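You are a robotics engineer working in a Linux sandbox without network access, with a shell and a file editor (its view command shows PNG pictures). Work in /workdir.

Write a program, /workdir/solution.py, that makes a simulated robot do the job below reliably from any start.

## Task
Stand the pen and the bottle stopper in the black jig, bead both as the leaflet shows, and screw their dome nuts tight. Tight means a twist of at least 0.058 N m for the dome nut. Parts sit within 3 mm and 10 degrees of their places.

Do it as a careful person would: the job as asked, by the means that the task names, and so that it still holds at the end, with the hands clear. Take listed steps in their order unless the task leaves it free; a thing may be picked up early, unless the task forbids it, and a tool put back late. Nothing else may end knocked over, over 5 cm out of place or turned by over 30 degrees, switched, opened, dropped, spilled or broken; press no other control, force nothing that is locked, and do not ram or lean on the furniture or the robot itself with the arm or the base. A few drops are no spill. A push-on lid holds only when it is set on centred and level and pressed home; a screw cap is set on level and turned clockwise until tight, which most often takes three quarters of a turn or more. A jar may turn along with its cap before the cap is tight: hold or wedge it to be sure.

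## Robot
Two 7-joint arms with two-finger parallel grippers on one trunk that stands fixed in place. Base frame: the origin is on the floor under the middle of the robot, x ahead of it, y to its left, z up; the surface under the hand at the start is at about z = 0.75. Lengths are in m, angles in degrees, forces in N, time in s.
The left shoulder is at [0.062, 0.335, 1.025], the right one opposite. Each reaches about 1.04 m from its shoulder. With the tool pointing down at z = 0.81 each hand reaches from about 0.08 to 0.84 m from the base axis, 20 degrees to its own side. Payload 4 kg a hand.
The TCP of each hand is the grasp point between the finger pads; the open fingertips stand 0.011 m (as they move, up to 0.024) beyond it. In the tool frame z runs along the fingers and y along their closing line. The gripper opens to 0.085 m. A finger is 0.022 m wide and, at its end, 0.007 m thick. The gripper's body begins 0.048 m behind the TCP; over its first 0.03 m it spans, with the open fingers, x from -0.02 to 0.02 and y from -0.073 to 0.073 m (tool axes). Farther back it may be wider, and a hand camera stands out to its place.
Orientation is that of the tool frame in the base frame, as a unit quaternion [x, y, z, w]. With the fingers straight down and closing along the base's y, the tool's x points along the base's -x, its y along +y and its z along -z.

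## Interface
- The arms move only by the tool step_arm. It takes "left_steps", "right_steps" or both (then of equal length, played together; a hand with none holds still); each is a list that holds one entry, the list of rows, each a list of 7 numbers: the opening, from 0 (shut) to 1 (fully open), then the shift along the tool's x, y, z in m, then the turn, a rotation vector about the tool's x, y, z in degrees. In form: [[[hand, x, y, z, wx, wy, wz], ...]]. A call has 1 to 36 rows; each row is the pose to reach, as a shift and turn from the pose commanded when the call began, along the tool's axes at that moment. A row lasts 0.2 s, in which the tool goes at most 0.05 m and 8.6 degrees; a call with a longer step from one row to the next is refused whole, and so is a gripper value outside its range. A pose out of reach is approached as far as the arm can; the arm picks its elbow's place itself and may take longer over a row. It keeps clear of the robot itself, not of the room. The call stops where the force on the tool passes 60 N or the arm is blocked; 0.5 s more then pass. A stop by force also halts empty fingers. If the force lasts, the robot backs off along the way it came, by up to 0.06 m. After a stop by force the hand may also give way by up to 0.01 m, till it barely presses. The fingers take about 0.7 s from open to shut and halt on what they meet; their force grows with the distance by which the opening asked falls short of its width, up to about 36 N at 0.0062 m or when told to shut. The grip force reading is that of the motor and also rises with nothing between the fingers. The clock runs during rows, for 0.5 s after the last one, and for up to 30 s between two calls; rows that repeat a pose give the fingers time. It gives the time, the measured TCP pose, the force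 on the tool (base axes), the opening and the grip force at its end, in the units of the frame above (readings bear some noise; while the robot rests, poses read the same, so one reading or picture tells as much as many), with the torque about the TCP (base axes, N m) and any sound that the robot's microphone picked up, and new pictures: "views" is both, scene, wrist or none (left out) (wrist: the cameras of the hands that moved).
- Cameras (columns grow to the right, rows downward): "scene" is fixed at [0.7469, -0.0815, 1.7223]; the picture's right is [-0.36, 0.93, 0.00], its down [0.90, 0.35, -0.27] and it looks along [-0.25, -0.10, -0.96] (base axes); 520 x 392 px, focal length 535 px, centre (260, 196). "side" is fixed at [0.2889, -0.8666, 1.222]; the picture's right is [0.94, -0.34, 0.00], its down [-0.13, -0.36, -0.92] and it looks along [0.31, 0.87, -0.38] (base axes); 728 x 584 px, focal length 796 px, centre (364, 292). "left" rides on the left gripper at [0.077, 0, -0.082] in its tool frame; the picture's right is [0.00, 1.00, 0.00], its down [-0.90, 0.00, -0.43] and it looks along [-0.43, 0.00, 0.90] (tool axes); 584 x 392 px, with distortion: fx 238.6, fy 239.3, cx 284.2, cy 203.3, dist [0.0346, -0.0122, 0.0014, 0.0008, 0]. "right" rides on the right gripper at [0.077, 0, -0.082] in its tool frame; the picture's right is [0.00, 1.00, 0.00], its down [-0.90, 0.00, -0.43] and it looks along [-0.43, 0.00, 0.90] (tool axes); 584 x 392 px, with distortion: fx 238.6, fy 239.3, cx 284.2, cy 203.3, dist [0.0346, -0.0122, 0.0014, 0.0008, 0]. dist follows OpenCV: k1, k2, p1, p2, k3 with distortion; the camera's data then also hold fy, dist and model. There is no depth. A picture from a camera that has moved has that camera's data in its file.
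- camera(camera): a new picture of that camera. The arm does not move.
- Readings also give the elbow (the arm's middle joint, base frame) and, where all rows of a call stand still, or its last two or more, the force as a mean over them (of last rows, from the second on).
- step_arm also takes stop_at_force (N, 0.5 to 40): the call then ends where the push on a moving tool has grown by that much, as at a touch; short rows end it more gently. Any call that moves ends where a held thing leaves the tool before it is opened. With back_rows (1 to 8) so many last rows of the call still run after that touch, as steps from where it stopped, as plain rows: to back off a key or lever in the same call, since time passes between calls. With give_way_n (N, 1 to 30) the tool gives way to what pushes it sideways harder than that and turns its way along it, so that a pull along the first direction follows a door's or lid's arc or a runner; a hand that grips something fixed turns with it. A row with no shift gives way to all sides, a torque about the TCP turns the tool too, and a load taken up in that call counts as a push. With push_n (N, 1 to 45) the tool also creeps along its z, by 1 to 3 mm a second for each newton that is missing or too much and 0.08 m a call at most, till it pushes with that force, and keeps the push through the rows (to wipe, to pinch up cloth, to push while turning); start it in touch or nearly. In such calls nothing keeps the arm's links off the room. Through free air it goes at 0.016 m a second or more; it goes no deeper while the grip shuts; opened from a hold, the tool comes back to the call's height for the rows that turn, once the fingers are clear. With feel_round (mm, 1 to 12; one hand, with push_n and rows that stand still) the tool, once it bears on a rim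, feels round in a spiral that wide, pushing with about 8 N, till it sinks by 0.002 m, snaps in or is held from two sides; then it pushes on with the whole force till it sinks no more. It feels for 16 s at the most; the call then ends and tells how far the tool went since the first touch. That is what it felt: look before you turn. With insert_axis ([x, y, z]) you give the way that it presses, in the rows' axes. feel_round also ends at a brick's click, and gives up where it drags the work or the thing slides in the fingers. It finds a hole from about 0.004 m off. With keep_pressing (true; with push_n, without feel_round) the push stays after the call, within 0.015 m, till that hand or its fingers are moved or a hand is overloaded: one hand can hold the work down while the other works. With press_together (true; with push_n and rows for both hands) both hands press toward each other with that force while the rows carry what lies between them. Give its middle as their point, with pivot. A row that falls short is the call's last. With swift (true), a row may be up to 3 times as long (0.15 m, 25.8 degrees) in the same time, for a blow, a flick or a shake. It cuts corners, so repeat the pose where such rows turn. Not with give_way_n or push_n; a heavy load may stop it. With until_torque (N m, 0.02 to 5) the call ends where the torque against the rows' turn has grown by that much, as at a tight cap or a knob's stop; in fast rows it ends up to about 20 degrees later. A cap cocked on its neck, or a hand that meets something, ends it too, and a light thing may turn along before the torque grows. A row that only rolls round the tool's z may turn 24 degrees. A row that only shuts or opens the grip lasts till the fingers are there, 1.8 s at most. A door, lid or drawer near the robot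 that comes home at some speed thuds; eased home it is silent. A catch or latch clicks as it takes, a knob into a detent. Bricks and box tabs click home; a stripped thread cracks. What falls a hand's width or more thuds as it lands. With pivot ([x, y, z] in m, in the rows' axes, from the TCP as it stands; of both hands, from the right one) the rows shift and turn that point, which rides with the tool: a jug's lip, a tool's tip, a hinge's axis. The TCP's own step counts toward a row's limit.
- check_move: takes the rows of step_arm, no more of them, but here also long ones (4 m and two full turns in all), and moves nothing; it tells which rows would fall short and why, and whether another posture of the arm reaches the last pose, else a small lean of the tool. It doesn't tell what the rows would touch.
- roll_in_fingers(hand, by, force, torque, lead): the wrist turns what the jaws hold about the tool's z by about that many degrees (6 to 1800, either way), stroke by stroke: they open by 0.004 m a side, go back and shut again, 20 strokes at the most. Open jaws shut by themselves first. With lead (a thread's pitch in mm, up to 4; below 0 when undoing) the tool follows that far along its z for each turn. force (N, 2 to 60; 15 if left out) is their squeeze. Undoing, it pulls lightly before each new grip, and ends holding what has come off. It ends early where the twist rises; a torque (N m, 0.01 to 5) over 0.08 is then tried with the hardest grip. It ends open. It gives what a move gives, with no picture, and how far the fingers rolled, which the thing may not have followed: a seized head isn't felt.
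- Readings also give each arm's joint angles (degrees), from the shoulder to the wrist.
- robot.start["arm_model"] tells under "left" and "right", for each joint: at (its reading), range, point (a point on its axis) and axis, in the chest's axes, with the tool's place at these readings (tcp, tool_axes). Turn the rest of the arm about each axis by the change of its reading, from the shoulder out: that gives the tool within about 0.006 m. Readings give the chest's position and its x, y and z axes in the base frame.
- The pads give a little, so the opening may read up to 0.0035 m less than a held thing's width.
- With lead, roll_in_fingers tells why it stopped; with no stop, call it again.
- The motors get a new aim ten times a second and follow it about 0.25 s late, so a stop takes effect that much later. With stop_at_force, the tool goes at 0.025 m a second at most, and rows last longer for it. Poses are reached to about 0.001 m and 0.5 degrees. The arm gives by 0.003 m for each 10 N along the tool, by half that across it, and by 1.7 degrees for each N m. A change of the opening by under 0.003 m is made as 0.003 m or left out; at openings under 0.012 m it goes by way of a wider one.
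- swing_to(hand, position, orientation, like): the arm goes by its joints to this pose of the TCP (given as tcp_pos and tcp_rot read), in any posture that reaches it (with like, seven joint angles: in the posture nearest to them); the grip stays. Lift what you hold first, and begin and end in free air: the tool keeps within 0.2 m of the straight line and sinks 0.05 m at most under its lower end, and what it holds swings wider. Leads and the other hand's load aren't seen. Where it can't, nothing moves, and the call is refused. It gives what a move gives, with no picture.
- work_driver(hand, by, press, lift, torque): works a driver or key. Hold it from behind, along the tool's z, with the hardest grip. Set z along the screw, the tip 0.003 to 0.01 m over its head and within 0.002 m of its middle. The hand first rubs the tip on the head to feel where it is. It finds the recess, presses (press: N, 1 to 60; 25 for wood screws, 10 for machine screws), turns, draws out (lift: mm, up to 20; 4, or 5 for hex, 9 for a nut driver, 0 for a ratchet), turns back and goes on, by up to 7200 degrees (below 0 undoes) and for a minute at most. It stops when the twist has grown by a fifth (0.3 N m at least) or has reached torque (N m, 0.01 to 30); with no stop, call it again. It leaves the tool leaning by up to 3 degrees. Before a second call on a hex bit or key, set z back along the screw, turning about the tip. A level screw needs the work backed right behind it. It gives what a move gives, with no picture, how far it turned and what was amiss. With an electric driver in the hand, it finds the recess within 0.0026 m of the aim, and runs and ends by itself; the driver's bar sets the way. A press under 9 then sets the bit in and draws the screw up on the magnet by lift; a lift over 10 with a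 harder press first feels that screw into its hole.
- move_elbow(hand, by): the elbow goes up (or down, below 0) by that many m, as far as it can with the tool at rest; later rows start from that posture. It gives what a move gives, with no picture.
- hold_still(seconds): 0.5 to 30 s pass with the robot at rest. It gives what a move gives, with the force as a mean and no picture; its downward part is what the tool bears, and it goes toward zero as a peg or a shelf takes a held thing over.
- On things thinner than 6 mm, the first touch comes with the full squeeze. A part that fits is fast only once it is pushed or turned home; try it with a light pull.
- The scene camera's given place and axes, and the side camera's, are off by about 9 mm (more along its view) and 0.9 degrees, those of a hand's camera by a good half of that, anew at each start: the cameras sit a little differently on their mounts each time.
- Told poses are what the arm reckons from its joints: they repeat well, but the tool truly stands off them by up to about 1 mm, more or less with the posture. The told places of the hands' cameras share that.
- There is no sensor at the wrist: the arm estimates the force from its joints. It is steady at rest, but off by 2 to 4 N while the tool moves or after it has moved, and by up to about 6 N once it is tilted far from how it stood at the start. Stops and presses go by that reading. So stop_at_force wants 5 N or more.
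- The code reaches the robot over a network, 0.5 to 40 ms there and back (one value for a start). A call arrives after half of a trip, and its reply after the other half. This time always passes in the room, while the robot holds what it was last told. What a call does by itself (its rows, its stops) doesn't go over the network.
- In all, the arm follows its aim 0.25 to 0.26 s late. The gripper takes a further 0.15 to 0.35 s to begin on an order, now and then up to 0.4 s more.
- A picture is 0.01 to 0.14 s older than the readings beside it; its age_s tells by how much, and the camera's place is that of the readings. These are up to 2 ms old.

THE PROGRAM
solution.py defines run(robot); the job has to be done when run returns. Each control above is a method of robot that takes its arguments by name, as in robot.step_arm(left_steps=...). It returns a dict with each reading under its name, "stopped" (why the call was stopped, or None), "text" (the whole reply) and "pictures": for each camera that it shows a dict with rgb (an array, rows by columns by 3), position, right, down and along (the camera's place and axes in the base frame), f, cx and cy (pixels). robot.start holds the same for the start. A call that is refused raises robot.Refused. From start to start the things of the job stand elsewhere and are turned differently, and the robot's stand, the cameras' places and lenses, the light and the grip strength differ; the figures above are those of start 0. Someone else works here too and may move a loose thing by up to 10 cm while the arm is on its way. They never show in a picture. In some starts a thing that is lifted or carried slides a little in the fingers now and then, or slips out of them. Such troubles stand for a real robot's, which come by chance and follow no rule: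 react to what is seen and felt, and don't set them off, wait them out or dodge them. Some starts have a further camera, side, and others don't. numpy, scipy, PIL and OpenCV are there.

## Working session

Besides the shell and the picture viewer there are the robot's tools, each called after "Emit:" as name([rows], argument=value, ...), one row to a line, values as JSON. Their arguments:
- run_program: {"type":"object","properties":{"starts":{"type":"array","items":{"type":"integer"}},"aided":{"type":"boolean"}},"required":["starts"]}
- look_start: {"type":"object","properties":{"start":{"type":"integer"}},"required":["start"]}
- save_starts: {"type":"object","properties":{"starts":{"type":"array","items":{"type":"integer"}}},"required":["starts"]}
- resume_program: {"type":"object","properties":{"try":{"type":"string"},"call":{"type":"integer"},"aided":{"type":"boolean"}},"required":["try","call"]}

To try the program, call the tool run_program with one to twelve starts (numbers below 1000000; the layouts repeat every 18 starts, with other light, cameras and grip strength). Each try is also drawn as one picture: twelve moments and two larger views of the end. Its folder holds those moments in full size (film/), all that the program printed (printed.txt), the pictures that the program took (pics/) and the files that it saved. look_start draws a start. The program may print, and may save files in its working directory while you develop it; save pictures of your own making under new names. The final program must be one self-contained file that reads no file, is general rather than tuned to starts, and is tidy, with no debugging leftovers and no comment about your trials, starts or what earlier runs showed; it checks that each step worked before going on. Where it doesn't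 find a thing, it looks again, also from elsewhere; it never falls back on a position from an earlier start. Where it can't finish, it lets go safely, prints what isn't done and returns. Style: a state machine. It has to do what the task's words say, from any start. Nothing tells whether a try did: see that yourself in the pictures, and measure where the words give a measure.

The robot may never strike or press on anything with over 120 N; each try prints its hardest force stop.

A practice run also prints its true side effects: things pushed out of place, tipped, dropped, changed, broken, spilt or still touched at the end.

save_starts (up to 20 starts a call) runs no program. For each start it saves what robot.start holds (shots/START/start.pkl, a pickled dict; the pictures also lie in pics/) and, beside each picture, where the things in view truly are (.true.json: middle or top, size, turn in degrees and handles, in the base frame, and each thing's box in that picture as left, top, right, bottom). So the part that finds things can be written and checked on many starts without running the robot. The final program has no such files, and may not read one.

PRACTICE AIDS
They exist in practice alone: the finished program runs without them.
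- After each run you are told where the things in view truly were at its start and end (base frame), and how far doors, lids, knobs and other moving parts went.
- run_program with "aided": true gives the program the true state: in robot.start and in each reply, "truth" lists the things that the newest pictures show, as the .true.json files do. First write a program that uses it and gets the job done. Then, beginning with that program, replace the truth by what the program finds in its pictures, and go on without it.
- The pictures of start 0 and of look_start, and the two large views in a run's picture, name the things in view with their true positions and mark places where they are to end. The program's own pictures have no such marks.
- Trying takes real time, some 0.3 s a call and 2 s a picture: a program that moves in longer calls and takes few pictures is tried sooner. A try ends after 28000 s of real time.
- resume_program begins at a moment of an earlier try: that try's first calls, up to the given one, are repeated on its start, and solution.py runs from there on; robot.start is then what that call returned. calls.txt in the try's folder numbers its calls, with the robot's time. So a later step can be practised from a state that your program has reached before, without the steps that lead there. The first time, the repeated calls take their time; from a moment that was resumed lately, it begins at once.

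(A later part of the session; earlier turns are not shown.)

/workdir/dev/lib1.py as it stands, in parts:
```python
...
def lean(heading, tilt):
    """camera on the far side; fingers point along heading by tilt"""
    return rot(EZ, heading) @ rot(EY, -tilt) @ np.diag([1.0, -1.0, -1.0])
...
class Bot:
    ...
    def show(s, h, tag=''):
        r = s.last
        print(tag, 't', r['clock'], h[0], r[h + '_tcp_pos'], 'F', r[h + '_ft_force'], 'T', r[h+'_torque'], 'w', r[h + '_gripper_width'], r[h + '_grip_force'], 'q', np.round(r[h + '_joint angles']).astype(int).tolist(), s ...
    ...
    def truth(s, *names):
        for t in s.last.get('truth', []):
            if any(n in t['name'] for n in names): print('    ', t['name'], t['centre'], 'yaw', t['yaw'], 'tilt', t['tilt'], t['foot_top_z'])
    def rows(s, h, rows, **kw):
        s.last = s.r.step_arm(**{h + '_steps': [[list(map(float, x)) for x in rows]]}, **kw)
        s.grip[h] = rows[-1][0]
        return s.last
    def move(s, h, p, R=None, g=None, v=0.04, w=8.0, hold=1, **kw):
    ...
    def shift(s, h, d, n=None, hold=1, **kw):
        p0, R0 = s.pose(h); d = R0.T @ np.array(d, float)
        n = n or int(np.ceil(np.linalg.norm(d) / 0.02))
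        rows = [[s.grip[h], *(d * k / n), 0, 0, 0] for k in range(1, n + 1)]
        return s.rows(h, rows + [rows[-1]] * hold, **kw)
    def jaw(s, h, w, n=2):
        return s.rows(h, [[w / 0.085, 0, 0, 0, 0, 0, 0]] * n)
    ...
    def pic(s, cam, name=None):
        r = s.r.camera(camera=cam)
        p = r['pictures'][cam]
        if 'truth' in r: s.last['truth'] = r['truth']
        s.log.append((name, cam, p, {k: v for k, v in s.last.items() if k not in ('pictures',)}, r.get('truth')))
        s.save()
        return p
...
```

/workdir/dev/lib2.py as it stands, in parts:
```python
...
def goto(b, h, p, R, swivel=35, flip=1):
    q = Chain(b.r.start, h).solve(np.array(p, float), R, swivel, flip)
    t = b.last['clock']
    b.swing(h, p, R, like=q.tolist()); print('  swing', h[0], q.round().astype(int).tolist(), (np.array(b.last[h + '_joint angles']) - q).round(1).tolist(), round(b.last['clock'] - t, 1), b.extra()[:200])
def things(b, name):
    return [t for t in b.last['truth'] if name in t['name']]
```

View /workdir/v/a.png

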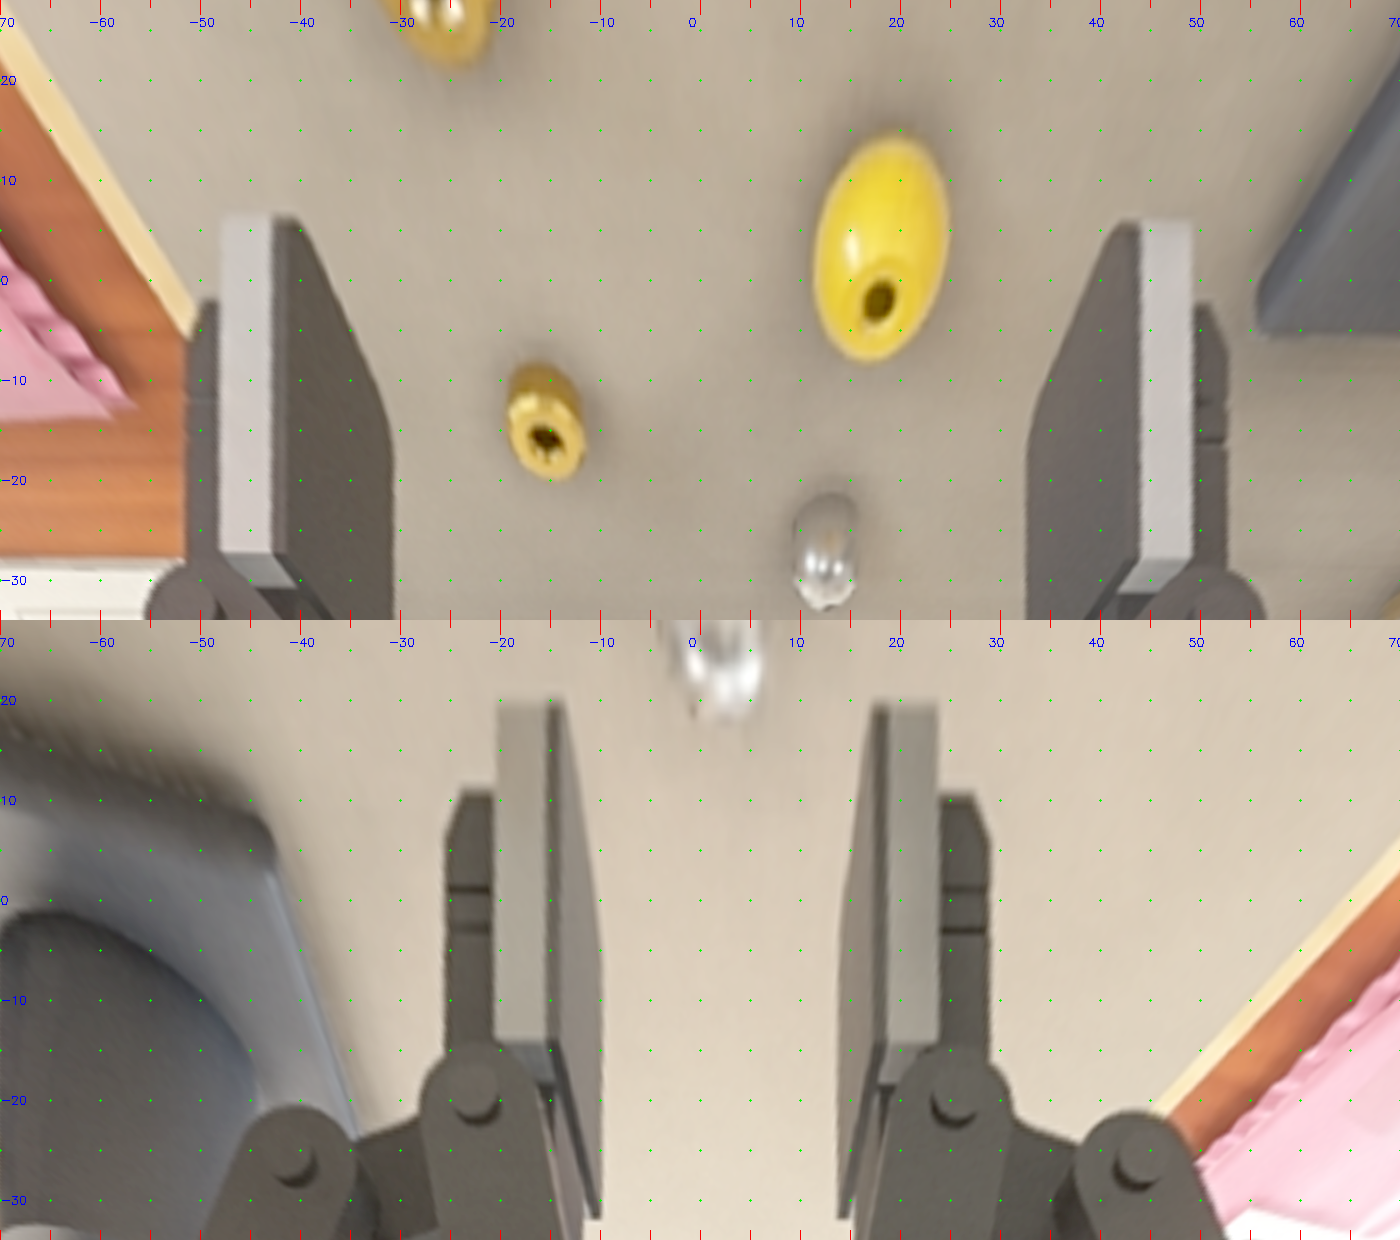

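```bash
cd /workdir; ls; ls dev runs; wc -l dev/*.py; cat dev/lib1.py dev/lib2.py
```

```text
dev
pics
runs
shots
solution.py
start0
v
dev:
cam.py
e1.py
e2.py
e3.py
e4.py
e5.py
kin.py
last.py
lib0.py
lib1.py
lib2.py
mont.py

runs:
002_start5
003_start0
004_start0
005_start0
006_start0
007_start0
008_start0
009_start0
010_start0
   27 dev/cam.py
   28 dev/e1.py
   27 dev/e2.py
   49 dev/e3.py
   61 dev/e4.py
   24 dev/e5.py
   26 dev/kin.py
   12 dev/last.py
   40 dev/lib0.py
   61 dev/lib1.py
   44 dev/lib2.py
   20 dev/mont.py
  419 total
import numpy as np, cv2, pickle, time
from scipy.spatial.transform import Rotation as Rot

def unit(v): v = np.asarray(v, float); return v / np.linalg.norm(v)
def rot(axis, deg): return Rot.from_rotvec(unit(axis) * deg, degrees=True).as_matrix()
EX, EY, EZ = np.eye(3)
def lean(heading, tilt):
    """camera on the far side; fingers point along heading by tilt"""
    return rot(EZ, heading) @ rot(EY, -tilt) @ np.diag([1.0, -1.0, -1.0])
def tip(w): return 0.024 - 0.057 * (1 - np.sqrt(1 - ((w / 2 - 0.005) / 0.057) ** 2))

class Bot:
    def __init__(s, robot):
        s.r = robot; s.last = robot.start; s.log = []
        s.grip = {h: min(1.0, robot.start[h + '_gripper_width'] / 0.085) for h in ('left', 'right')}
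        for h in s.grip:
            if robot.start[h + '_grip_force'] > 5: s.grip[h] = 0.0
    def pose(s, h):
        return np.array(s.last[h + '_tcp_pos'], float), Rot.from_quat(s.last[h + '_tcp_rot']).as_matrix()
    def show(s, h, tag=''):
        r = s.last
        print(tag, 't', r['clock'], h[0], r[h + '_tcp_pos'], 'F', r[h + '_ft_force'], 'T', r[h+'_torque'], 'w', r[h + '_gripper_width'], r[h + '_grip_force'], 'q', np.round(r[h + '_joint angles']).astype(int).tolist(), s.extra()[:260])
    def extra(s):
        return ' | '.join(l for l in s.last['text'].split('\n') if not l.startswith(('clock', 'left_', 'right_', 'chest', 'left joints', 'right joints')))
    def truth(s, *names):
        for t in s.last.get('truth', []):
            if any(n in t['name'] for n in names): print('    ', t['name'], t['centre'], 'yaw', t['yaw'], 'tilt', t['tilt'], t['foot_top_z'])
    def rows(s, h, rows, **kw):
        s.last = s.r.step_arm(**{h + '_steps': [[list(map(float, x)) for x in rows]]}, **kw)
        s.grip[h] = rows[-1][0]
        return s.last
    def move(s, h, p, R=None, g=None, v=0.04, w=8.0, hold=1, **kw):
        for _ in range(4):
            p0, R0 = s.pose(h)
            if R is None: R = R0
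            d = R0.T @ (np.array(p) - p0); rv = Rot.from_matrix(R0.T @ R).as_rotvec(degrees=True)
            n = int(max(1, np.ceil(np.linalg.norm(d) / v), np.ceil(np.linalg.norm(rv) / w)))
            gg = s.grip[h] if g is None else g / 0.085
            rows = [[gg, *(d * k / n), *(rv * k / n)] for k in range(1, min(n, 36) + 1)]
            rows += [rows[-1]] * min(hold, 36 - len(rows))
            s.rows(h, rows, **kw)
            if n <= 36 or s.last['stopped']: break
        return s.last
    def shift(s, h, d, n=None, hold=1, **kw):
        p0, R0 = s.pose(h); d = R0.T @ np.array(d, float)
        n = n or int(np.ceil(np.linalg.norm(d) / 0.02))
        rows = [[s.grip[h], *(d * k / n), 0, 0, 0] for k in range(1, n + 1)]
        return s.rows(h, rows + [rows[-1]] * hold, **kw)
    def jaw(s, h, w, n=2):
        return s.rows(h, [[w / 0.085, 0, 0, 0, 0, 0, 0]] * n)
    def swing(s, h, p, R, **kw):
        s.last = s.r.swing_to(hand=h, position=list(map(float, p)), orientation=Rot.from_matrix(R).as_quat().tolist(), **kw)
    def pic(s, cam, name=None):
        r = s.r.camera(camera=cam)
        p = r['pictures'][cam]
        if 'truth' in r: s.last['truth'] = r['truth']
        s.log.append((name, cam, p, {k: v for k, v in s.last.items() if k not in ('pictures',)}, r.get('truth')))
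        s.save()
        return p
    def save(s):
        pickle.dump(s.log, open('log.pkl', 'wb'))
def rodr(a, t):
    K = np.array([[0, -a[2], a[1]], [a[2], 0, -a[0]], [-a[1], a[0], 0]])
    return np.eye(3) + np.sin(t) * K + (1 - np.cos(t)) * K @ K
class Chain:
    def __init__(s, start, h):
        m = start['arm_model'][h]; A = np.array(start['chest axes'], float).T; c = np.array(start['chest position'])
        s.side = 1 if h == 'left' else -1
        s.q0 = np.array(m['at']); s.lim = np.array(m['range'])
        s.pt = np.array(m['point']) @ A.T + c; s.ax = np.array(m['axis']) @ A.T; s.ax /= np.linalg.norm(s.ax, axis=1)[:, None]
        s.tcp = A @ np.array(m['tcp']) + c; s.R = A @ np.array(m['tool_axes']).T
        x, s.R0, P, Z = s.fk(np.zeros(7)); s.sign = np.sign(Z.sum(1)); s.S = P[1]
        s.L = np.diff([P[1, 2], P[3, 2], P[5, 2], x[2]])
    def fk(s, q):
        R = np.eye(3); t = np.zeros(3); P = []; Z = []
        for p, a, d in zip(s.pt, s.ax, np.radians(np.asarray(q) - s.q0)):
            P.append(R @ p + t); Z.append(R @ a)
            M = rodr(a, d); t = t + R @ (p - M @ p); R = R @ M
        return R @ s.tcp + t, R @ s.R, np.array(P), np.array(Z)
    def ik(s, p, R, q, it=30):
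        q = np.array(q, float)
        for _ in range(it):
            x, M, P, Z = s.fk(q)
            e = np.r_[p - x, Rot.from_matrix(R @ M.T).as_rotvec()]
            if np.abs(e).max() < 1e-4: return q
            J = np.vstack([np.cross(Z, x - P).T, Z.T])
            q += np.degrees(J.T @ np.linalg.solve(J @ J.T + 1e-5 * np.eye(6), e))
    def solve(s, p, R, swivel=35, flip=1):
        d = p - s.L[2] * R[:, 2] - s.S; n = np.linalg.norm(d); d = d / n
        a = (s.L[0] ** 2 - s.L[1] ** 2 + n * n) / (2 * n)
        if a >= s.L[0]: return None
        up = rot(d, -s.side * swivel) @ unit(EZ - d * d[2])
        u = (a * d + np.sqrt(s.L[0] ** 2 - a * a) * up) / s.L[0]; f = unit(n * d - s.L[0] * u)
        q = [np.arctan2(u[1], u[0]), np.arccos(u[2])]
        M = rodr(EZ, q[0]) @ rodr(EY, q[1]); f = M.T @ f
        q += [np.arctan2(f[1], f[0]), np.arccos(f[2])]
        W = (M @ rodr(EZ, q[2]) @ rodr(EY, q[3])).T @ R @ s.R0.T
        q += [np.arctan2(flip * W[1, 2], flip * W[0, 2]), flip * np.arccos(W[2, 2]), np.arctan2(flip * W[2, 1], -flip * W[2, 0])]
        return s.ik(p, R, np.degrees(q) * s.sign)
def goto(b, h, p, R, swivel=35, flip=1):
    q = Chain(b.r.start, h).solve(np.array(p, float), R, swivel, flip)
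    t = b.last['clock']
    b.swing(h, p, R, like=q.tolist()); print('  swing', h[0], q.round().astype(int).tolist(), (np.array(b.last[h + '_joint angles']) - q).round(1).tolist(), round(b.last['clock'] - t, 1), b.extra()[:200])
def things(b, name):
    return [t for t in b.last['truth'] if name in t['name']]
```

```bash
cd /workdir; cat dev/e4.py dev/e5.py dev/cam.py dev/mont.py dev/last.py
```

```text
def stand(b):
    h='right'
    b.move('left', [0.35, 0.35, 1.10])
    goto(b, h, [0.5,-0.25,1.0], lean(15,0))
    for name,g,d,sock,fromtip,depth,op in (('pen',[0.676,-0.036,0.794],0.010,[0.595,-0.028,0.83],0.051,0.033,0.03),('stopper',[0.512,-0.066,0.794],0.009,[0.595,-0.1125,0.834],0.054,0.037,0.045)):
        R0 = lean(90,45)
        goto(b,h,[0.55,-0.1,1.02],R0,45); b.jaw(h,op)
        G = np.array([-0.011+d*0.707,0,0.0235-d*0.707])
        p = np.array(g) - R0@G
        b.move(h,p+[0,0,0.18],R0); b.move(h,p+[0,0,0.02],R0)
        b.move(h,p,R0,v=0.005,hold=2); 
        b.jaw(h,0); 
        b.shift(h,[0,0,0.02]); b.shift(h,[0,0,0.19])
        R1 = rot(EZ,90+40) @ rot(EX,-90) @ R0
        p1 = np.array(sock)+[0,0,fromtip]-R1@G
        b.move(h,[0.58,-0.12,1.03],R1); b.truth(name)
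        b.move(h,p1+[0,0,0.08],R1)
        b.move(h,p1+[0,0,0.004],R1); c=things(b,name)[0]['centre']; b.shift(h,[0.595-c[0]+1e-5,sock[1]-c[1],0],n=1)
        b.shift(h,[0,0,-(depth+0.004)],n=15,stop_at_force=10); b.show(h,'in'); b.truth(name)
        b.jaw(h,op,n=4); b.truth(name)
        b.shift(h,-R1[:,2]*0.07); b.shift(h,[0,0,0.16]); b.move(h,[0.55,-0.1,1.03],R0); b.truth(name)

def thread(b,h,xy,hh,dia,rod,top,seat,off=(0,0),tilt=20):
    S=np.array([0.06,0.335*(1 if h=='left' else -1)])
    hd=lambda p: np.degrees(np.arctan2(p[1]-S[1],p[0]-S[0]))
    R=lean(hd(xy),tilt)
    low=R@np.array([-0.011,0,0.0235]); fw=unit([R[0,0],R[1,0],0])
    G=R.T@(low+fw*0.005-EZ*0.001)   # bead's foot in the tool frame
    p=np.array([*xy,0.776])-R@G
    b.move(h,[p[0],p[1],1.0],R,g=dia+0.014)
    b.move(h,p+[0,0,0.02],R); b.move(h,p,R,v=0.005,hold=2)
    b.jaw(h,dia-0.003,n=3); w=b.last[h+'_gripper_width']
    b.move(h,[p[0],p[1],1.0],R)
    t=things(b,rod)[0]; R=lean(hd(t['centre']),tilt)
    p=np.array([t['centre'][0],t['centre'][1],top])-R@G
    b.move(h,p+[0,0,0.03],R); b.move(h,p+[0,0,0.003],R,hold=2)
    me=lambda: min(b.last['truth'],key=lambda t:np.linalg.norm(np.array(t['centre'])-b.pose(h)[0]-R@G-[0,0,hh/2]))
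    print(me()['name'],me()['centre'],me()['tilt'],'rod',t['centre'],t['tilt'],'off',off,'w',w,b.last[h+'_gripper_width'],b.last[h+'_grip_force'])
    for o in (off,(0,0)):
        b.move(h,p+[o[0],o[1],0.003],R,hold=2)
        b.shift(h,[0,0,-min(0.012,top-seat+0.001)],n=8,stop_at_force=6); print('   on',((b.pose(h)[0]-p)*1000).round(1),bool(b.last['stopped']),b.last[h+'_ft_force'],me()['centre'],me()['tilt'])
        if not b.last['stopped']: break
        b.shift(h,[0,0,0.006]); b.pic(h)
    if not b.last['stopped'] and top-seat>0.013:
        b.move(h,p+[0,0,seat-top+0.002],R,v=0.006,stop_at_force=8)
    b.jaw(h,dia+0.012,n=3); print('   end',me()['name'],me()['centre'],me()['foot_top_z'],b.last['stopped'])
    b.move(h,[p[0],p[1],1.0],R)
def run(robot):
    b = Bot(robot)
    stand(b)
    b.pic('scene')
    seat={'pen':0.871,'stopper':0.847}; top={'pen':0.946,'stopper':0.922}; cur=None
    for xy,hh,dia,rod,off in [([0.522,-0.205],.008,.014,'stopper',(0,0)),([0.57,-0.205],.015,.019,'pen',(.002,0)),([0.547,-0.26],.008,.014,'pen',(.0015,0)),([0.522,0.065],.015,.019,'stopper',(0,.002)),
        ([0.595,0.12],.014,.017,'pen',(-.003,0)),([0.666,0.065],.008,.014,'stopper',(0,-.0025)),([0.618,0.065],.014,.017,'stopper',(-.002,0)),([0.595,-0.26],.008,.014,'pen',(-.003,0)),([0.643,-0.26],.008,.014,'stopper',(.003,0)),
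        ([0.643,0.12],.015,.019,'pen',(0,.003)),([0.57,0.065],.008,.014,'pen',(0,0)),([0.618,-0.205],.015,.019,'stopper',(.003,0))]:
        h='left' if xy[1]>0 else 'right'; s=1 if h=='left' else -1
        if h!=cur:
            if cur: b.move(cur,[0.45,-s*0.35,1.05],lean(0,20))
            goto(b,h,[0.47,s*0.3,1.05],lean(0,20)); cur=h
        thread(b,h,xy,hh,dia,rod,top[rod],seat[rod],off); seat[rod]+=hh
    b.move(cur,[0.45,s*0.35,1.05],lean(0,20)); b.pic('side')
def run(robot):
    b = Bot(robot); h='right'
    b.pic('scene')
    R=lean(15,0); G=np.array([0,0,0.0235+0.003]); xy=[0.666,-0.205]
    p=np.array([*xy,0.776])-R@G
    b.move(h,[p[0],p[1],1.0],R,g=0.03); b.move(h,p+[0,0,0.03],R); b.pic(h); b.move(h,p,R,v=0.005,hold=2)
    b.jaw(h,0.010,n=3); b.show(h,'grip'); b.move(h,[p[0],p[1],1.02],R); b.pic(h)
    L=lean(-35,78); Gl=np.array([0,0,0.014]); pl=np.array([0.595,-0.028,0.850])-L@Gl
    b.move('left',[0.48,0.08,0.98],L,g=0.035); b.move('left',pl-L[:,2]*0.05,L); b.move('left',pl,L,v=0.01,hold=2); b.show('left','at')
    b.jaw('left',0); b.show('left','hold'); b.truth('pen'); b.pic('left')
    t=things(b,'pen')[0]; R=lean(0,0)
    p=np.array([t['centre'][0],t['centre'][1],0.946])-R@G
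    b.move(h,p+[0,0,0.04],R); b.move(h,p+[0,0,0.003],R,hold=2); b.show(h,'over'); b.pic(h)
    def tr():
        n=max(things(b,'nut'),key=lambda t:t['centre'][2]); t=things(b,'pen')[0]
        print('      nut',n['centre'],n['yaw'],n['tilt'],n['foot_top_z'],'pen',t['yaw'],t['tilt'],t['centre'],'LT',b.last['left_torque'])
    tr()
    b.shift(h,[0,0,-0.012],n=12,stop_at_force=6); b.show(h,'on'); tr()
    for k in range(3):
        b.rows(h,[[b.grip[h],0,0,0,0,0,8*i] for i in range(1,6)],push_n=4); b.show(h,'turn'); tr()
    b.pic('side')
    for k in range(4):
        b.last=robot.roll_in_fingers(hand=h,by=360,force=15,torque=0.07,lead=0.7); b.show(h,'roll'); tr()
    b.pic('side')
import numpy as np, cv2
from scipy.spatial.transform import Rotation as Rot
class Cam:
    def __init__(s,p,corr=None):
        s.rgb=p['rgb']; s.c=np.array(p['position'],float)
        R=np.array([p['right'],p['down'],p['along']],float).T
        u,_,vt=np.linalg.svd(R); s.R=u@vt
        s.f=np.array([p['f'],p.get('fy',p['f'])]); s.pp=np.array([p['cx'],p['cy']],float); s.d=np.array(p.get('dist',np.zeros(5)),float)
        if corr is not None:
            s.c=s.c+s.R@corr[:3]; s.R=s.R@Rot.from_rotvec(corr[3:6]).as_matrix()
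    def proj(s,P):
        q=(np.asarray(P,float)-s.c)@s.R; x=q[...,0]/q[...,2]; y=q[...,1]/q[...,2]
        k1,k2,p1,p2,k3=s.d; r=x*x+y*y; a=1+k1*r+k2*r*r+k3*r**3
        return np.stack([x*a+2*p1*x*y+p2*(r+2*x*x),y*a+p1*(r+2*y*y)+2*p2*x*y],-1)*s.f+s.pp
    def ray(s,uv):
        t=(np.asarray(uv,float)-s.pp)/s.f; x=t[...,0].copy(); y=t[...,1].copy(); k1,k2,p1,p2,k3=s.d
        for _ in range(8):
            r=x*x+y*y; a=1+k1*r+k2*r*r+k3*r**3
            x,y=(t[...,0]-2*p1*x*y-p2*(r+2*x*x))/a,(t[...,1]-p1*(r+2*y*y)-2*p2*x*y)/a
        return np.stack([x,y,np.ones_like(x)],-1)@s.R.T
    def onz(s,uv,z):
        d=s.ray(uv); return s.c+d*((z-s.c[2])/d[...,2])[...,None]
    def plane(s,o,a,b,na,nb,step,img=None):
        i,j=np.mgrid[0:nb,0:na]
        P=np.array(o)+j[...,None]*step*np.array(a)+i[...,None]*step*np.array(b)
        uv=s.proj(P).astype(np.float32)
        return cv2.remap(s.rgb if img is None else img,uv[...,0],uv[...,1],cv2.INTER_CUBIC)
import pickle,cv2,numpy as np,sys
def mont(ims,cols,name):
    h=max(i.shape[0] for i in ims); w=max(i.shape[1] for i in ims)
    ims=[cv2.copyMakeBorder(i,0,h-i.shape[0],0,w-i.shape[1],cv2.BORDER_CONSTANT) for i in ims]
    while len(ims)%cols: ims.append(ims[0]*0)
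    cv2.imwrite(name,np.vstack([np.hstack(ims[i:i+cols]) for i in range(0,len(ims),cols)]))
def up(im,s): return cv2.resize(np.ascontiguousarray(im),None,fx=s,fy=s,interpolation=cv2.INTER_CUBIC)
def grid(im,o0,o1,step,d=0.005,s0=1,s1=1):
    # cols: coordinate o0+s0*j*step ; rows o1+s1*i*step
    im=np.ascontiguousarray(im).copy(); h,w=im.shape[:2]
    for k in range(int(np.floor(min(o0,o0+s0*w*step)/d)),int(np.ceil(max(o0,o0+s0*w*step)/d))+1):
        j=int(round((k*d-o0)/step*s0)); big=k%2==0
        cv2.line(im,(j,0),(j,14 if big else 7),(0,0,255),1); cv2.line(im,(j,h),(j,h-10),(0,0,255),1)
        if big: cv2.putText(im,f'{k*d*1000:.0f}',(j-12,26),0,0.4,(255,0,0),1)
        for m in range(int(np.floor(min(o1,o1+s1*h*step)/d)),int(np.ceil(max(o1,o1+s1*h*step)/d))+1):
            i=int(round((m*d-o1)/step*s1)); cv2.circle(im,(j,i),1,(0,255,0),-1)
    for m in range(int(np.floor(min(o1,o1+s1*h*step)/d)),int(np.ceil(max(o1,o1+s1*h*step)/d))+1):
        i=int(round((m*d-o1)/step*s1))
        if m%2==0: cv2.putText(im,f'{m*d*1000:.0f}',(0,i+4),0,0.4,(255,0,0),1)
    return im
import sys,glob,os; sys.path.insert(0,'/workdir/dev')
from mont import *
d=sorted(glob.glob('/workdir/runs/*'))[-1]; print(d)
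print(''.join(l[:330].rstrip('\n')+'\n' for l in open(d+'/printed.txt')))
if os.path.exists(d+'/log.pkl'):
    L=pickle.load(open(d+'/log.pkl','rb'))
    ims=[]
    for l in L:
        im=l[2]['rgb'][:,:,::-1]
        if im.shape[1]>600: im=im[130:522,100:684]
        ims.append(im)
    if ims: mont(ims,3,'/workdir/v/a.png')
```

View /workdir/start0/pics/000_scene.png

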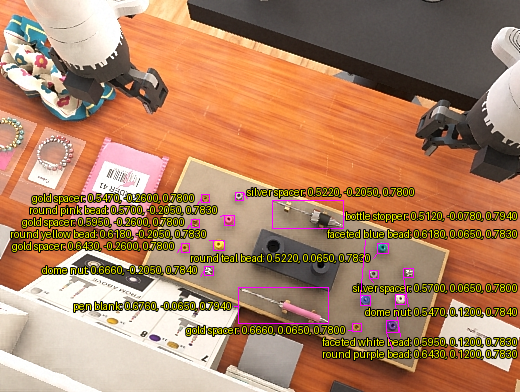

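View /workdir/start0/pics/000_side.png

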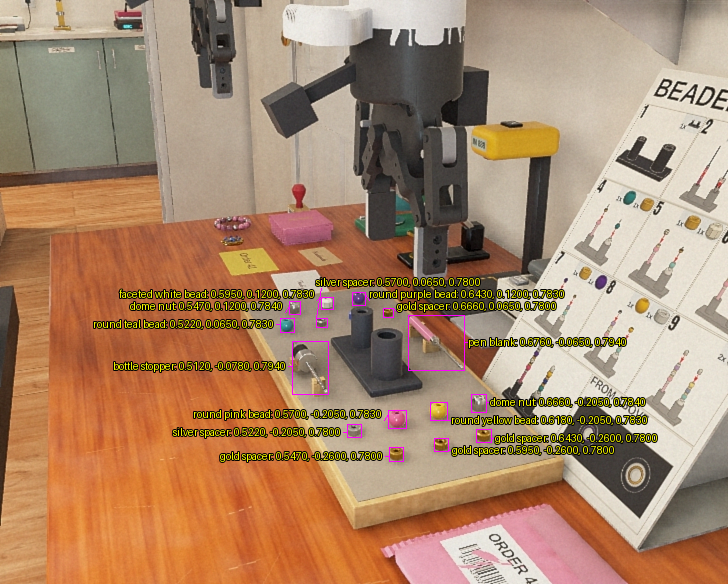

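```bash
cd /workdir; ls runs/009_start0 runs/010_start0 runs/009_start0/pics shots/0 shots/0/pics; cat runs/010_start0/printed.txt | cut -c1-400; python3 dev/last.py >/dev/null
```

```text
runs/009_start0:
calls.txt
film
film.png
log.pkl
pics
printed.txt
solution.py

runs/009_start0/pics:
000_left.json
000_left.png
000_right.json
000_right.png
000_scene.json
000_scene.png
000_side.json
000_side.png
050_scene.json
050_scene.png
111_left.json
111_left.png
115_left.json
115_left.png
145_left.json
145_left.png
149_left.json
149_left.png
165_left.json
165_left.png
169_left.json
169_left.png
186_right.json
186_right.png
191_right.json
191_right.png
253_side.json
253_side.png

runs/010_start0:
calls.txt
film
film.png
log.pkl
pics
printed.txt
solution.py

shots/0:
pics
start.pkl

shots/0/pics:
000_left.json
000_left.png
000_left.true.json
000_right.json
000_right.png
000_right.true.json
000_scene.json
000_scene.png
000_scene.true.json
000_side.json
000_side.png
000_side.true.json
grip t 392.4 r [0.6661, -0.2052, 0.8023] F [-0.2, 1.5, 1.6] T [-0.08, -0.05, 0.14] w 0.0147 19.6 q [-11, 68, -58, 63, 55, 75, -26] 
at t 400.2 l [0.484, 0.158, 0.992] F [0.2, -2.5, 0.6] T [0.35, 0.12, 0.57] w 0.0355 0.0 q [-104, -38, -85, 145, 62, -67, -64] left hand out of reach, approached as far as the arm can: row 3 (row 3: joint 4 at its end (1 is at the shoulder); short by 0.01 m and 1.0 degrees)
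hold t 401.5 l [0.484, 0.158, 0.992] F [0.1, -2.5, 0.5] T [0.33, 0.12, 0.57] w 0.0 25.7 q [-104, -38, -85, 145, 62, -67, -63] 
     pen blank [0.595, -0.027, 0.866] yaw 50.0 tilt 1 [0.786, 0.946]
over t 404.4 r [0.5953, -0.0269, 0.9744] F [1.7, 0.6, 0.1] T [0.0, 0.36, 0.23] w 0.0147 20.3 q [11, 56, -59, 48, 45, 93, -51] 
      nut [0.595, -0.027, 0.957] -105.0 0 [0.948, 0.965] pen 50.0 1 [0.595, -0.027, 0.866] LT [0.4, 0.06, 0.64]
on t 407.1 r [0.5953, -0.0266, 0.9691] F [1.0, 1.0, 0.6] T [-0.01, 0.12, 0.13] w 0.0147 19.5 q [11, 56, -59, 49, 45, 92, -51] stopped in row 11 (right hand): the force on the tool changed by as much as was asked; the commanded pose now lies on the row's line, as far along as the tool got
      nut [0.595, -0.027, 0.951] -106.0 1 [0.943, 0.96] pen 47.0 1 [0.595, -0.027, 0.866] LT [0.42, 0.04, 0.64]
turn t 408.6 r [0.5961, -0.0272, 0.9688] F [0.8, 1.1, 4.4] T [-0.06, -0.01, -0.07] w 0.0147 19.3 q [12, 54, -50, 50, 38, 89, -88] 
      nut [0.596, -0.027, 0.951] -147.0 1 [0.943, 0.96] pen 44.0 0 [0.595, -0.028, 0.866] LT [0.4, 0.05, 0.62]
turn t 410.2 r [0.5957, -0.027, 0.9686] F [0.1, 0.2, 3.5] T [-0.18, 0.03, 0.09] w 0.0147 18.9 q [15, 51, -41, 50, 31, 87, -125] 
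      nut [0.596, -0.027, 0.951] 172.0 0 [0.943, 0.96] pen 41.0 0 [0.595, -0.027, 0.866] LT [0.4, 0.06, 0.63]
turn t 411.8 r [0.5959, -0.0275, 0.9683] F [-0.5, 0.8, 4.8] T [0.11, 0.0, 0.1] w 0.0147 18.5 q [18, 49, -31, 50, 23, 85, -161] 
      nut [0.596, -0.027, 0.951] 130.0 1 [0.943, 0.96] pen 38.0 1 [0.596, -0.028, 0.866] LT [0.41, 0.05, 0.63]
roll t 443.2 r [0.5955, -0.0258, 0.9672] F [1.0, -0.1, 1.1] T [0.16, 0.08, 0.07] w 0.0224 0.1 q [34, 46, 11, 51, -8, 83, -146] fingers rolled: 360.0 | strokes: 3
      nut [0.596, -0.025, 0.951] 128.0 1 [0.942, 0.96] pen 47.0 1 [0.595, -0.027, 0.866] LT [0.44, -0.01, 0.62]
roll t 474.3 r [0.5946, -0.0261, 0.9675] F [1.7, 0.9, 1.5] T [0.05, 0.13, -0.13] w 0.0224 0.2 q [38, 46, 21, 52, -15, 84, -142] fingers rolled: 360.0 | strokes: 3
      nut [0.595, -0.025, 0.951] 127.0 1 [0.942, 0.96] pen 48.0 1 [0.595, -0.027, 0.866] LT [0.41, 0.01, 0.65]
roll t 505.6 r [0.5937, -0.0263, 0.9676] F [-0.4, 0.7, 1.4] T [-0.12, 0.11, 0.31] w 0.0224 0.0 q [39, 46, 23, 52, -16, 83, -142] fingers rolled: 360.0 | strokes: 3
      nut [0.596, -0.025, 0.951] 127.0 1 [0.942, 0.96] pen 55.0 1 [0.595, -0.027, 0.866] LT [0.45, 0.01, 0.68]
roll t 537.0 r [0.5926, -0.0256, 0.967] F [-0.6, 0.5, 1.0] T [-0.09, -0.12, 0.03] w 0.0224 0.2 q [40, 47, 24, 53, -16, 84, -141] fingers rolled: 360.0 | strokes: 3
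      nut [0.594, -0.025, 0.951] 127.0 1 [0.942, 0.96] pen 153.0 1 [0.595, -0.027, 0.866] LT [0.37, -0.02, 0.57]
```

```bash
cd /workdir; cat > dev/e6.py <<'EOF'
def run(robot):
    b = Bot(robot); h='right'
    b.pic('scene')
    R=lean(15,0); G=np.array([0,0,0.0235+0.003]); xy=[0.666,-0.205]
    p=np.array([*xy,0.776])-R@G
    b.move(h,[p[0],p[1],1.0],R,g=0.03); b.move(h,p+[0,0,0.03],R); b.move(h,p,R,v=0.005,hold=2)
    b.jaw(h,0.010,n=3); b.show(h,'grip'); b.move(h,[p[0],p[1],1.05],R)
    L=lean(-20,80); Gl=np.array([0,0,0.012]); pl=np.array([0.595,-0.028,0.850])-L@Gl
    b.jaw('left',0.035)
    goto(b,'left',pl-L[:,2]*0.06+[0,0,0.06],L,45); b.show('left','pre')
    b.move('left',pl-L[:,2]*0.05,L); b.pic('left'); b.move('left',pl,L,v=0.01,hold=2); b.show('left','at')
    b.jaw('left',0); b.show('left','hold'); b.truth('pen'); b.pic('left')
    t=things(b,'pen')[0]; R=lean(60,0)
    p=np.array([t['centre'][0],t['centre'][1],0.946])-R@G
    b.move(h,p+[0,0,0.04],R); b.move(h,p+[0,0,0.003],R,hold=2); b.show(h,'over'); b.pic(h); b.pic('left')
    def tr():
        n=max(things(b,'nut'),key=lambda t:t['centre'][2]); t=things(b,'pen')[0]
        print('      nut',n['centre'],n['yaw'],n['tilt'],n['foot_top_z'],'pen',t['yaw'],t['tilt'],t['centre'],'LT',b.last['left_torque'],b.last['left_ft_force'])
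    tr()
    b.shift(h,[0,0,-0.012],n=12,stop_at_force=6); b.show(h,'on'); tr()
    for k in range(3):
        b.rows(h,[[b.grip[h],0,0,0,0,0,8*i] for i in range(1,6)],push_n=4); b.show(h,'turn'); tr()
    b.pic('side')
    for k in range(6):
        b.last=robot.roll_in_fingers(hand=h,by=200,force=15,torque=0.07,lead=0.7); b.show(h,'roll'); tr()
    b.pic('side'); b.pic('left')
EOF
cat dev/lib1.py dev/lib2.py dev/e6.py > solution.py
```

```text
(no output)
```

Emit:
resume_program(try="runs/009_start0", call=215, aided=true)

```text
start 0: the program ran to its end; ended at 539 s after 30 calls; force stops 0; side effects: bd stopper bead1 on the floor; bd pen is still touched; picture: runs/011_start0/film.png
truly, at the start (base frame, m): pen blank middle [0.676, -0.065, 0.794], turned 0.0 degrees; round pink bead middle [0.57, -0.205, 0.783], turned -90.0 degrees; gold spacer middle [0.666, 0.065, 0.78], turned -90.0 degrees; faceted white bead middle [0.595, 0.12, 0.783], turned -90.0 degrees; gold spacer middle [0.547, -0.26, 0.78], turned -90.0 degrees; round purple bead middle [0.643, 0.12, 0.783], turned -90.0 degrees; silver spacer middle [0.522, -0.205, 0.78], turned -90.0 degrees; bottle stopper middle [0.512, -0.078, 0.794], turned -177.0 degrees; silver spacer middle [0.57, 0.065, 0.78], turned -90.0 degrees; round teal bead middle [0.522, 0.065, 0.783], turned -90.0 degrees; gold spacer middle [0.595, -0.26, 0.78], turned -90.0 degrees; faceted blue bead middle [0.618, 0.065, 0.783], turned -90.0 degrees; gold spacer middle [0.643, -0.26, 0.78], turned -90.0 degrees; round yellow bead middle [0.618, -0.205, 0.783], turned -90.0 degrees; dome nut middle [0.547, 0.12, 0.784], turned -90.0 degrees; dome nut middle [0.666, -0.205, 0.784], turned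 -90.0 degrees
truly, at the end (base frame, m): pen blank middle [0.595, -0.027, 0.866], turned 45.0 degrees; round pink bead middle [0.595, -0.027, 0.879], turned -115.0 degrees; gold spacer middle [0.401, -0.073, 0.754], turned 38.0 degrees; faceted white bead middle [0.595, -0.027, 0.902], turned -151.0 degrees; gold spacer middle [0.595, -0.027, 0.891], turned -93.0 degrees; round purple bead middle [0.594, -0.027, 0.916], turned -152.0 degrees; silver spacer middle [0.596, -0.113, 0.852], turned -91.0 degrees; bottle stopper middle [0.595, -0.112, 0.857], turned 40.0 degrees; silver spacer middle [0.595, -0.026, 0.928], turned -158.0 degrees; gold spacer middle [0.339, 0.009, 0.756], turned 6.0 degrees; faceted blue bead middle [0.38, 0.111, 0.758], turned -132.0 degrees; gold spacer middle [0.596, -0.113, 0.86], turned -94.0 degrees; round yellow bead middle [0.596, -0.112, 0.872], turned -90.0 degrees; dome nut middle [0.547, 0.12, 0.784], turned -90.0 degrees; dome nut middle [0.595, -0.027, 0.95], turned 67.0 degrees; beading jig middle [0.595, -0.07, 0.806], turned -90.0 degrees
.0277, 0.9703] F [1.1, -0.1, 0.7] T [-0.16, 0.1, 0.05] w 0.0147 19.8 q [11, 56, -60, 49, 46, 92, -32] 
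      nut [0.595, -0.028, 0.952] -92.0 0 [0.943, 0.96] pen 47.0 0 [0.595, -0.028, 0.866] LT [-0.04, 0.11, 0.36] [-1.1, -4.3, -0.4]
turn t 416.2 r [0.5953, -0.027, 0.9697] F [-0.8, 1.6, 4.0] T [-0.17, -0.05, 0.1] w 0.0147 18.9 q [12, 54, -51, 50, 39, 90, -69] 
      nut [0.595, -0.027, 0.951] -132.0 0 [0.943, 0.96] pen 47.0 0 [0.595, -0.027, 0.866] LT [0.01, 0.02, 0.31] [-1.1, -4.8, -0.9]
turn t 417.8 r [0.5952, -0.0275, 0.97] F [0.7, 0.6, 1.9] T [0.05, 0.1, 0.06] w 0.0147 19.1 q [15, 52, -42, 50, 32, 88, -105] 
      nut [0.595, -0.027, 0.952] -172.0 0 [0.943, 0.96] pen 47.0 0 [0.595, -0.028, 0.866] LT [0.03, 0.08, 0.31] [-1.3, -4.6, -0.8]
roll t 436.3 r [0.5949, -0.0273, 0.9699] F [0.7, 1.0, 0.7] T [-0.21, 0.02, 0.03] w 0.0224 0.1 q [27, 46, -6, 51, 4, 83, -112] fingers rolled: 200.0 | strokes: 2
      nut [0.595, -0.027, 0.951] -12.0 0 [0.943, 0.96] pen 47.0 0 [0.595, -0.027, 0.866] LT [0.22, 0.19, 0.33] [-0.6, -5.2, 0.7]
roll t 455.6 r [0.5952, -0.0268, 0.9695] F [0.1, 0.7, 1.1] T [-0.07, 0.01, -0.02] w 0.0224 0.1 q [34, 46, 12, 52, -9, 83, -125] fingers rolled: 200.0 | strokes: 2
      nut [0.595, -0.027, 0.951] 148.0 0 [0.942, 0.96] pen 46.0 0 [0.595, -0.027, 0.866] LT [0.22, 0.11, 0.51] [0.2, -6.1, 0.2]
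roll t 473.9 r [0.5938, -0.0272, 0.9694] F [0.8, 0.8, 1.3] T [-0.11, 0.01, 0.0] w 0.0224 0.0 q [38, 46, 21, 53, -15, 83, -141] fingers rolled: 200.0 | strokes: 2
      nut [0.596, -0.027, 0.951] -52.0 0 [0.942, 0.959] pen 46.0 0 [0.596, -0.027, 0.866] LT [0.25, -0.08, 0.58] [-1.9, -5.6, -0.1]
roll t 492.5 r [0.5952, -0.0263, 0.9688] F [1.1, 0.5, 1.3] T [-0.06, 0.14, 0.07] w 0.0224 0.0 q [40, 47, 27, 52, -19, 84, -159] fingers rolled: 200.0 | strokes: 2
      nut [0.595, -0.027, 0.95] 108.0 1 [0.942, 0.959] pen 46.0 1 [0.595, -0.027, 0.866] LT [0.2, -0.14, 0.4] [-1.9, -4.4, -1.4]
roll t 520.2 r [0.5942, -0.0268, 0.9683] F [-1.0, 0.7, 0.8] T [-0.06, -0.08, 0.03] w 0.0224 0.1 q [27, 46, -6, 52, 5, 82, -12] fingers rolled: 200.0 | strokes: 3
      nut [0.595, -0.027, 0.95] -92.0 1 [0.941, 0.959] pen 45.0 1 [0.595, -0.027, 0.866] LT [0.28, -0.16, 0.49] [-1.0, -5.2, -1.8]
roll t 539.2 r [0.594, -0.0264, 0.9682] F [0.1, 1.0, 1.2] T [-0.2, -0.02, 0.04] w 0.0224 0.1 q [29, 45, -2, 53, 1, 81, -30] fingers rolled: 200.0 | strokes: 3
      nut [0.595, -0.027, 0.95] 67.0 1 [0.941, 0.958] pen 45.0 1 [0.595, -0.027, 0.866] LT [0.02, -0.13, 0.62] [-2.1, -5.2, -1.2]
```

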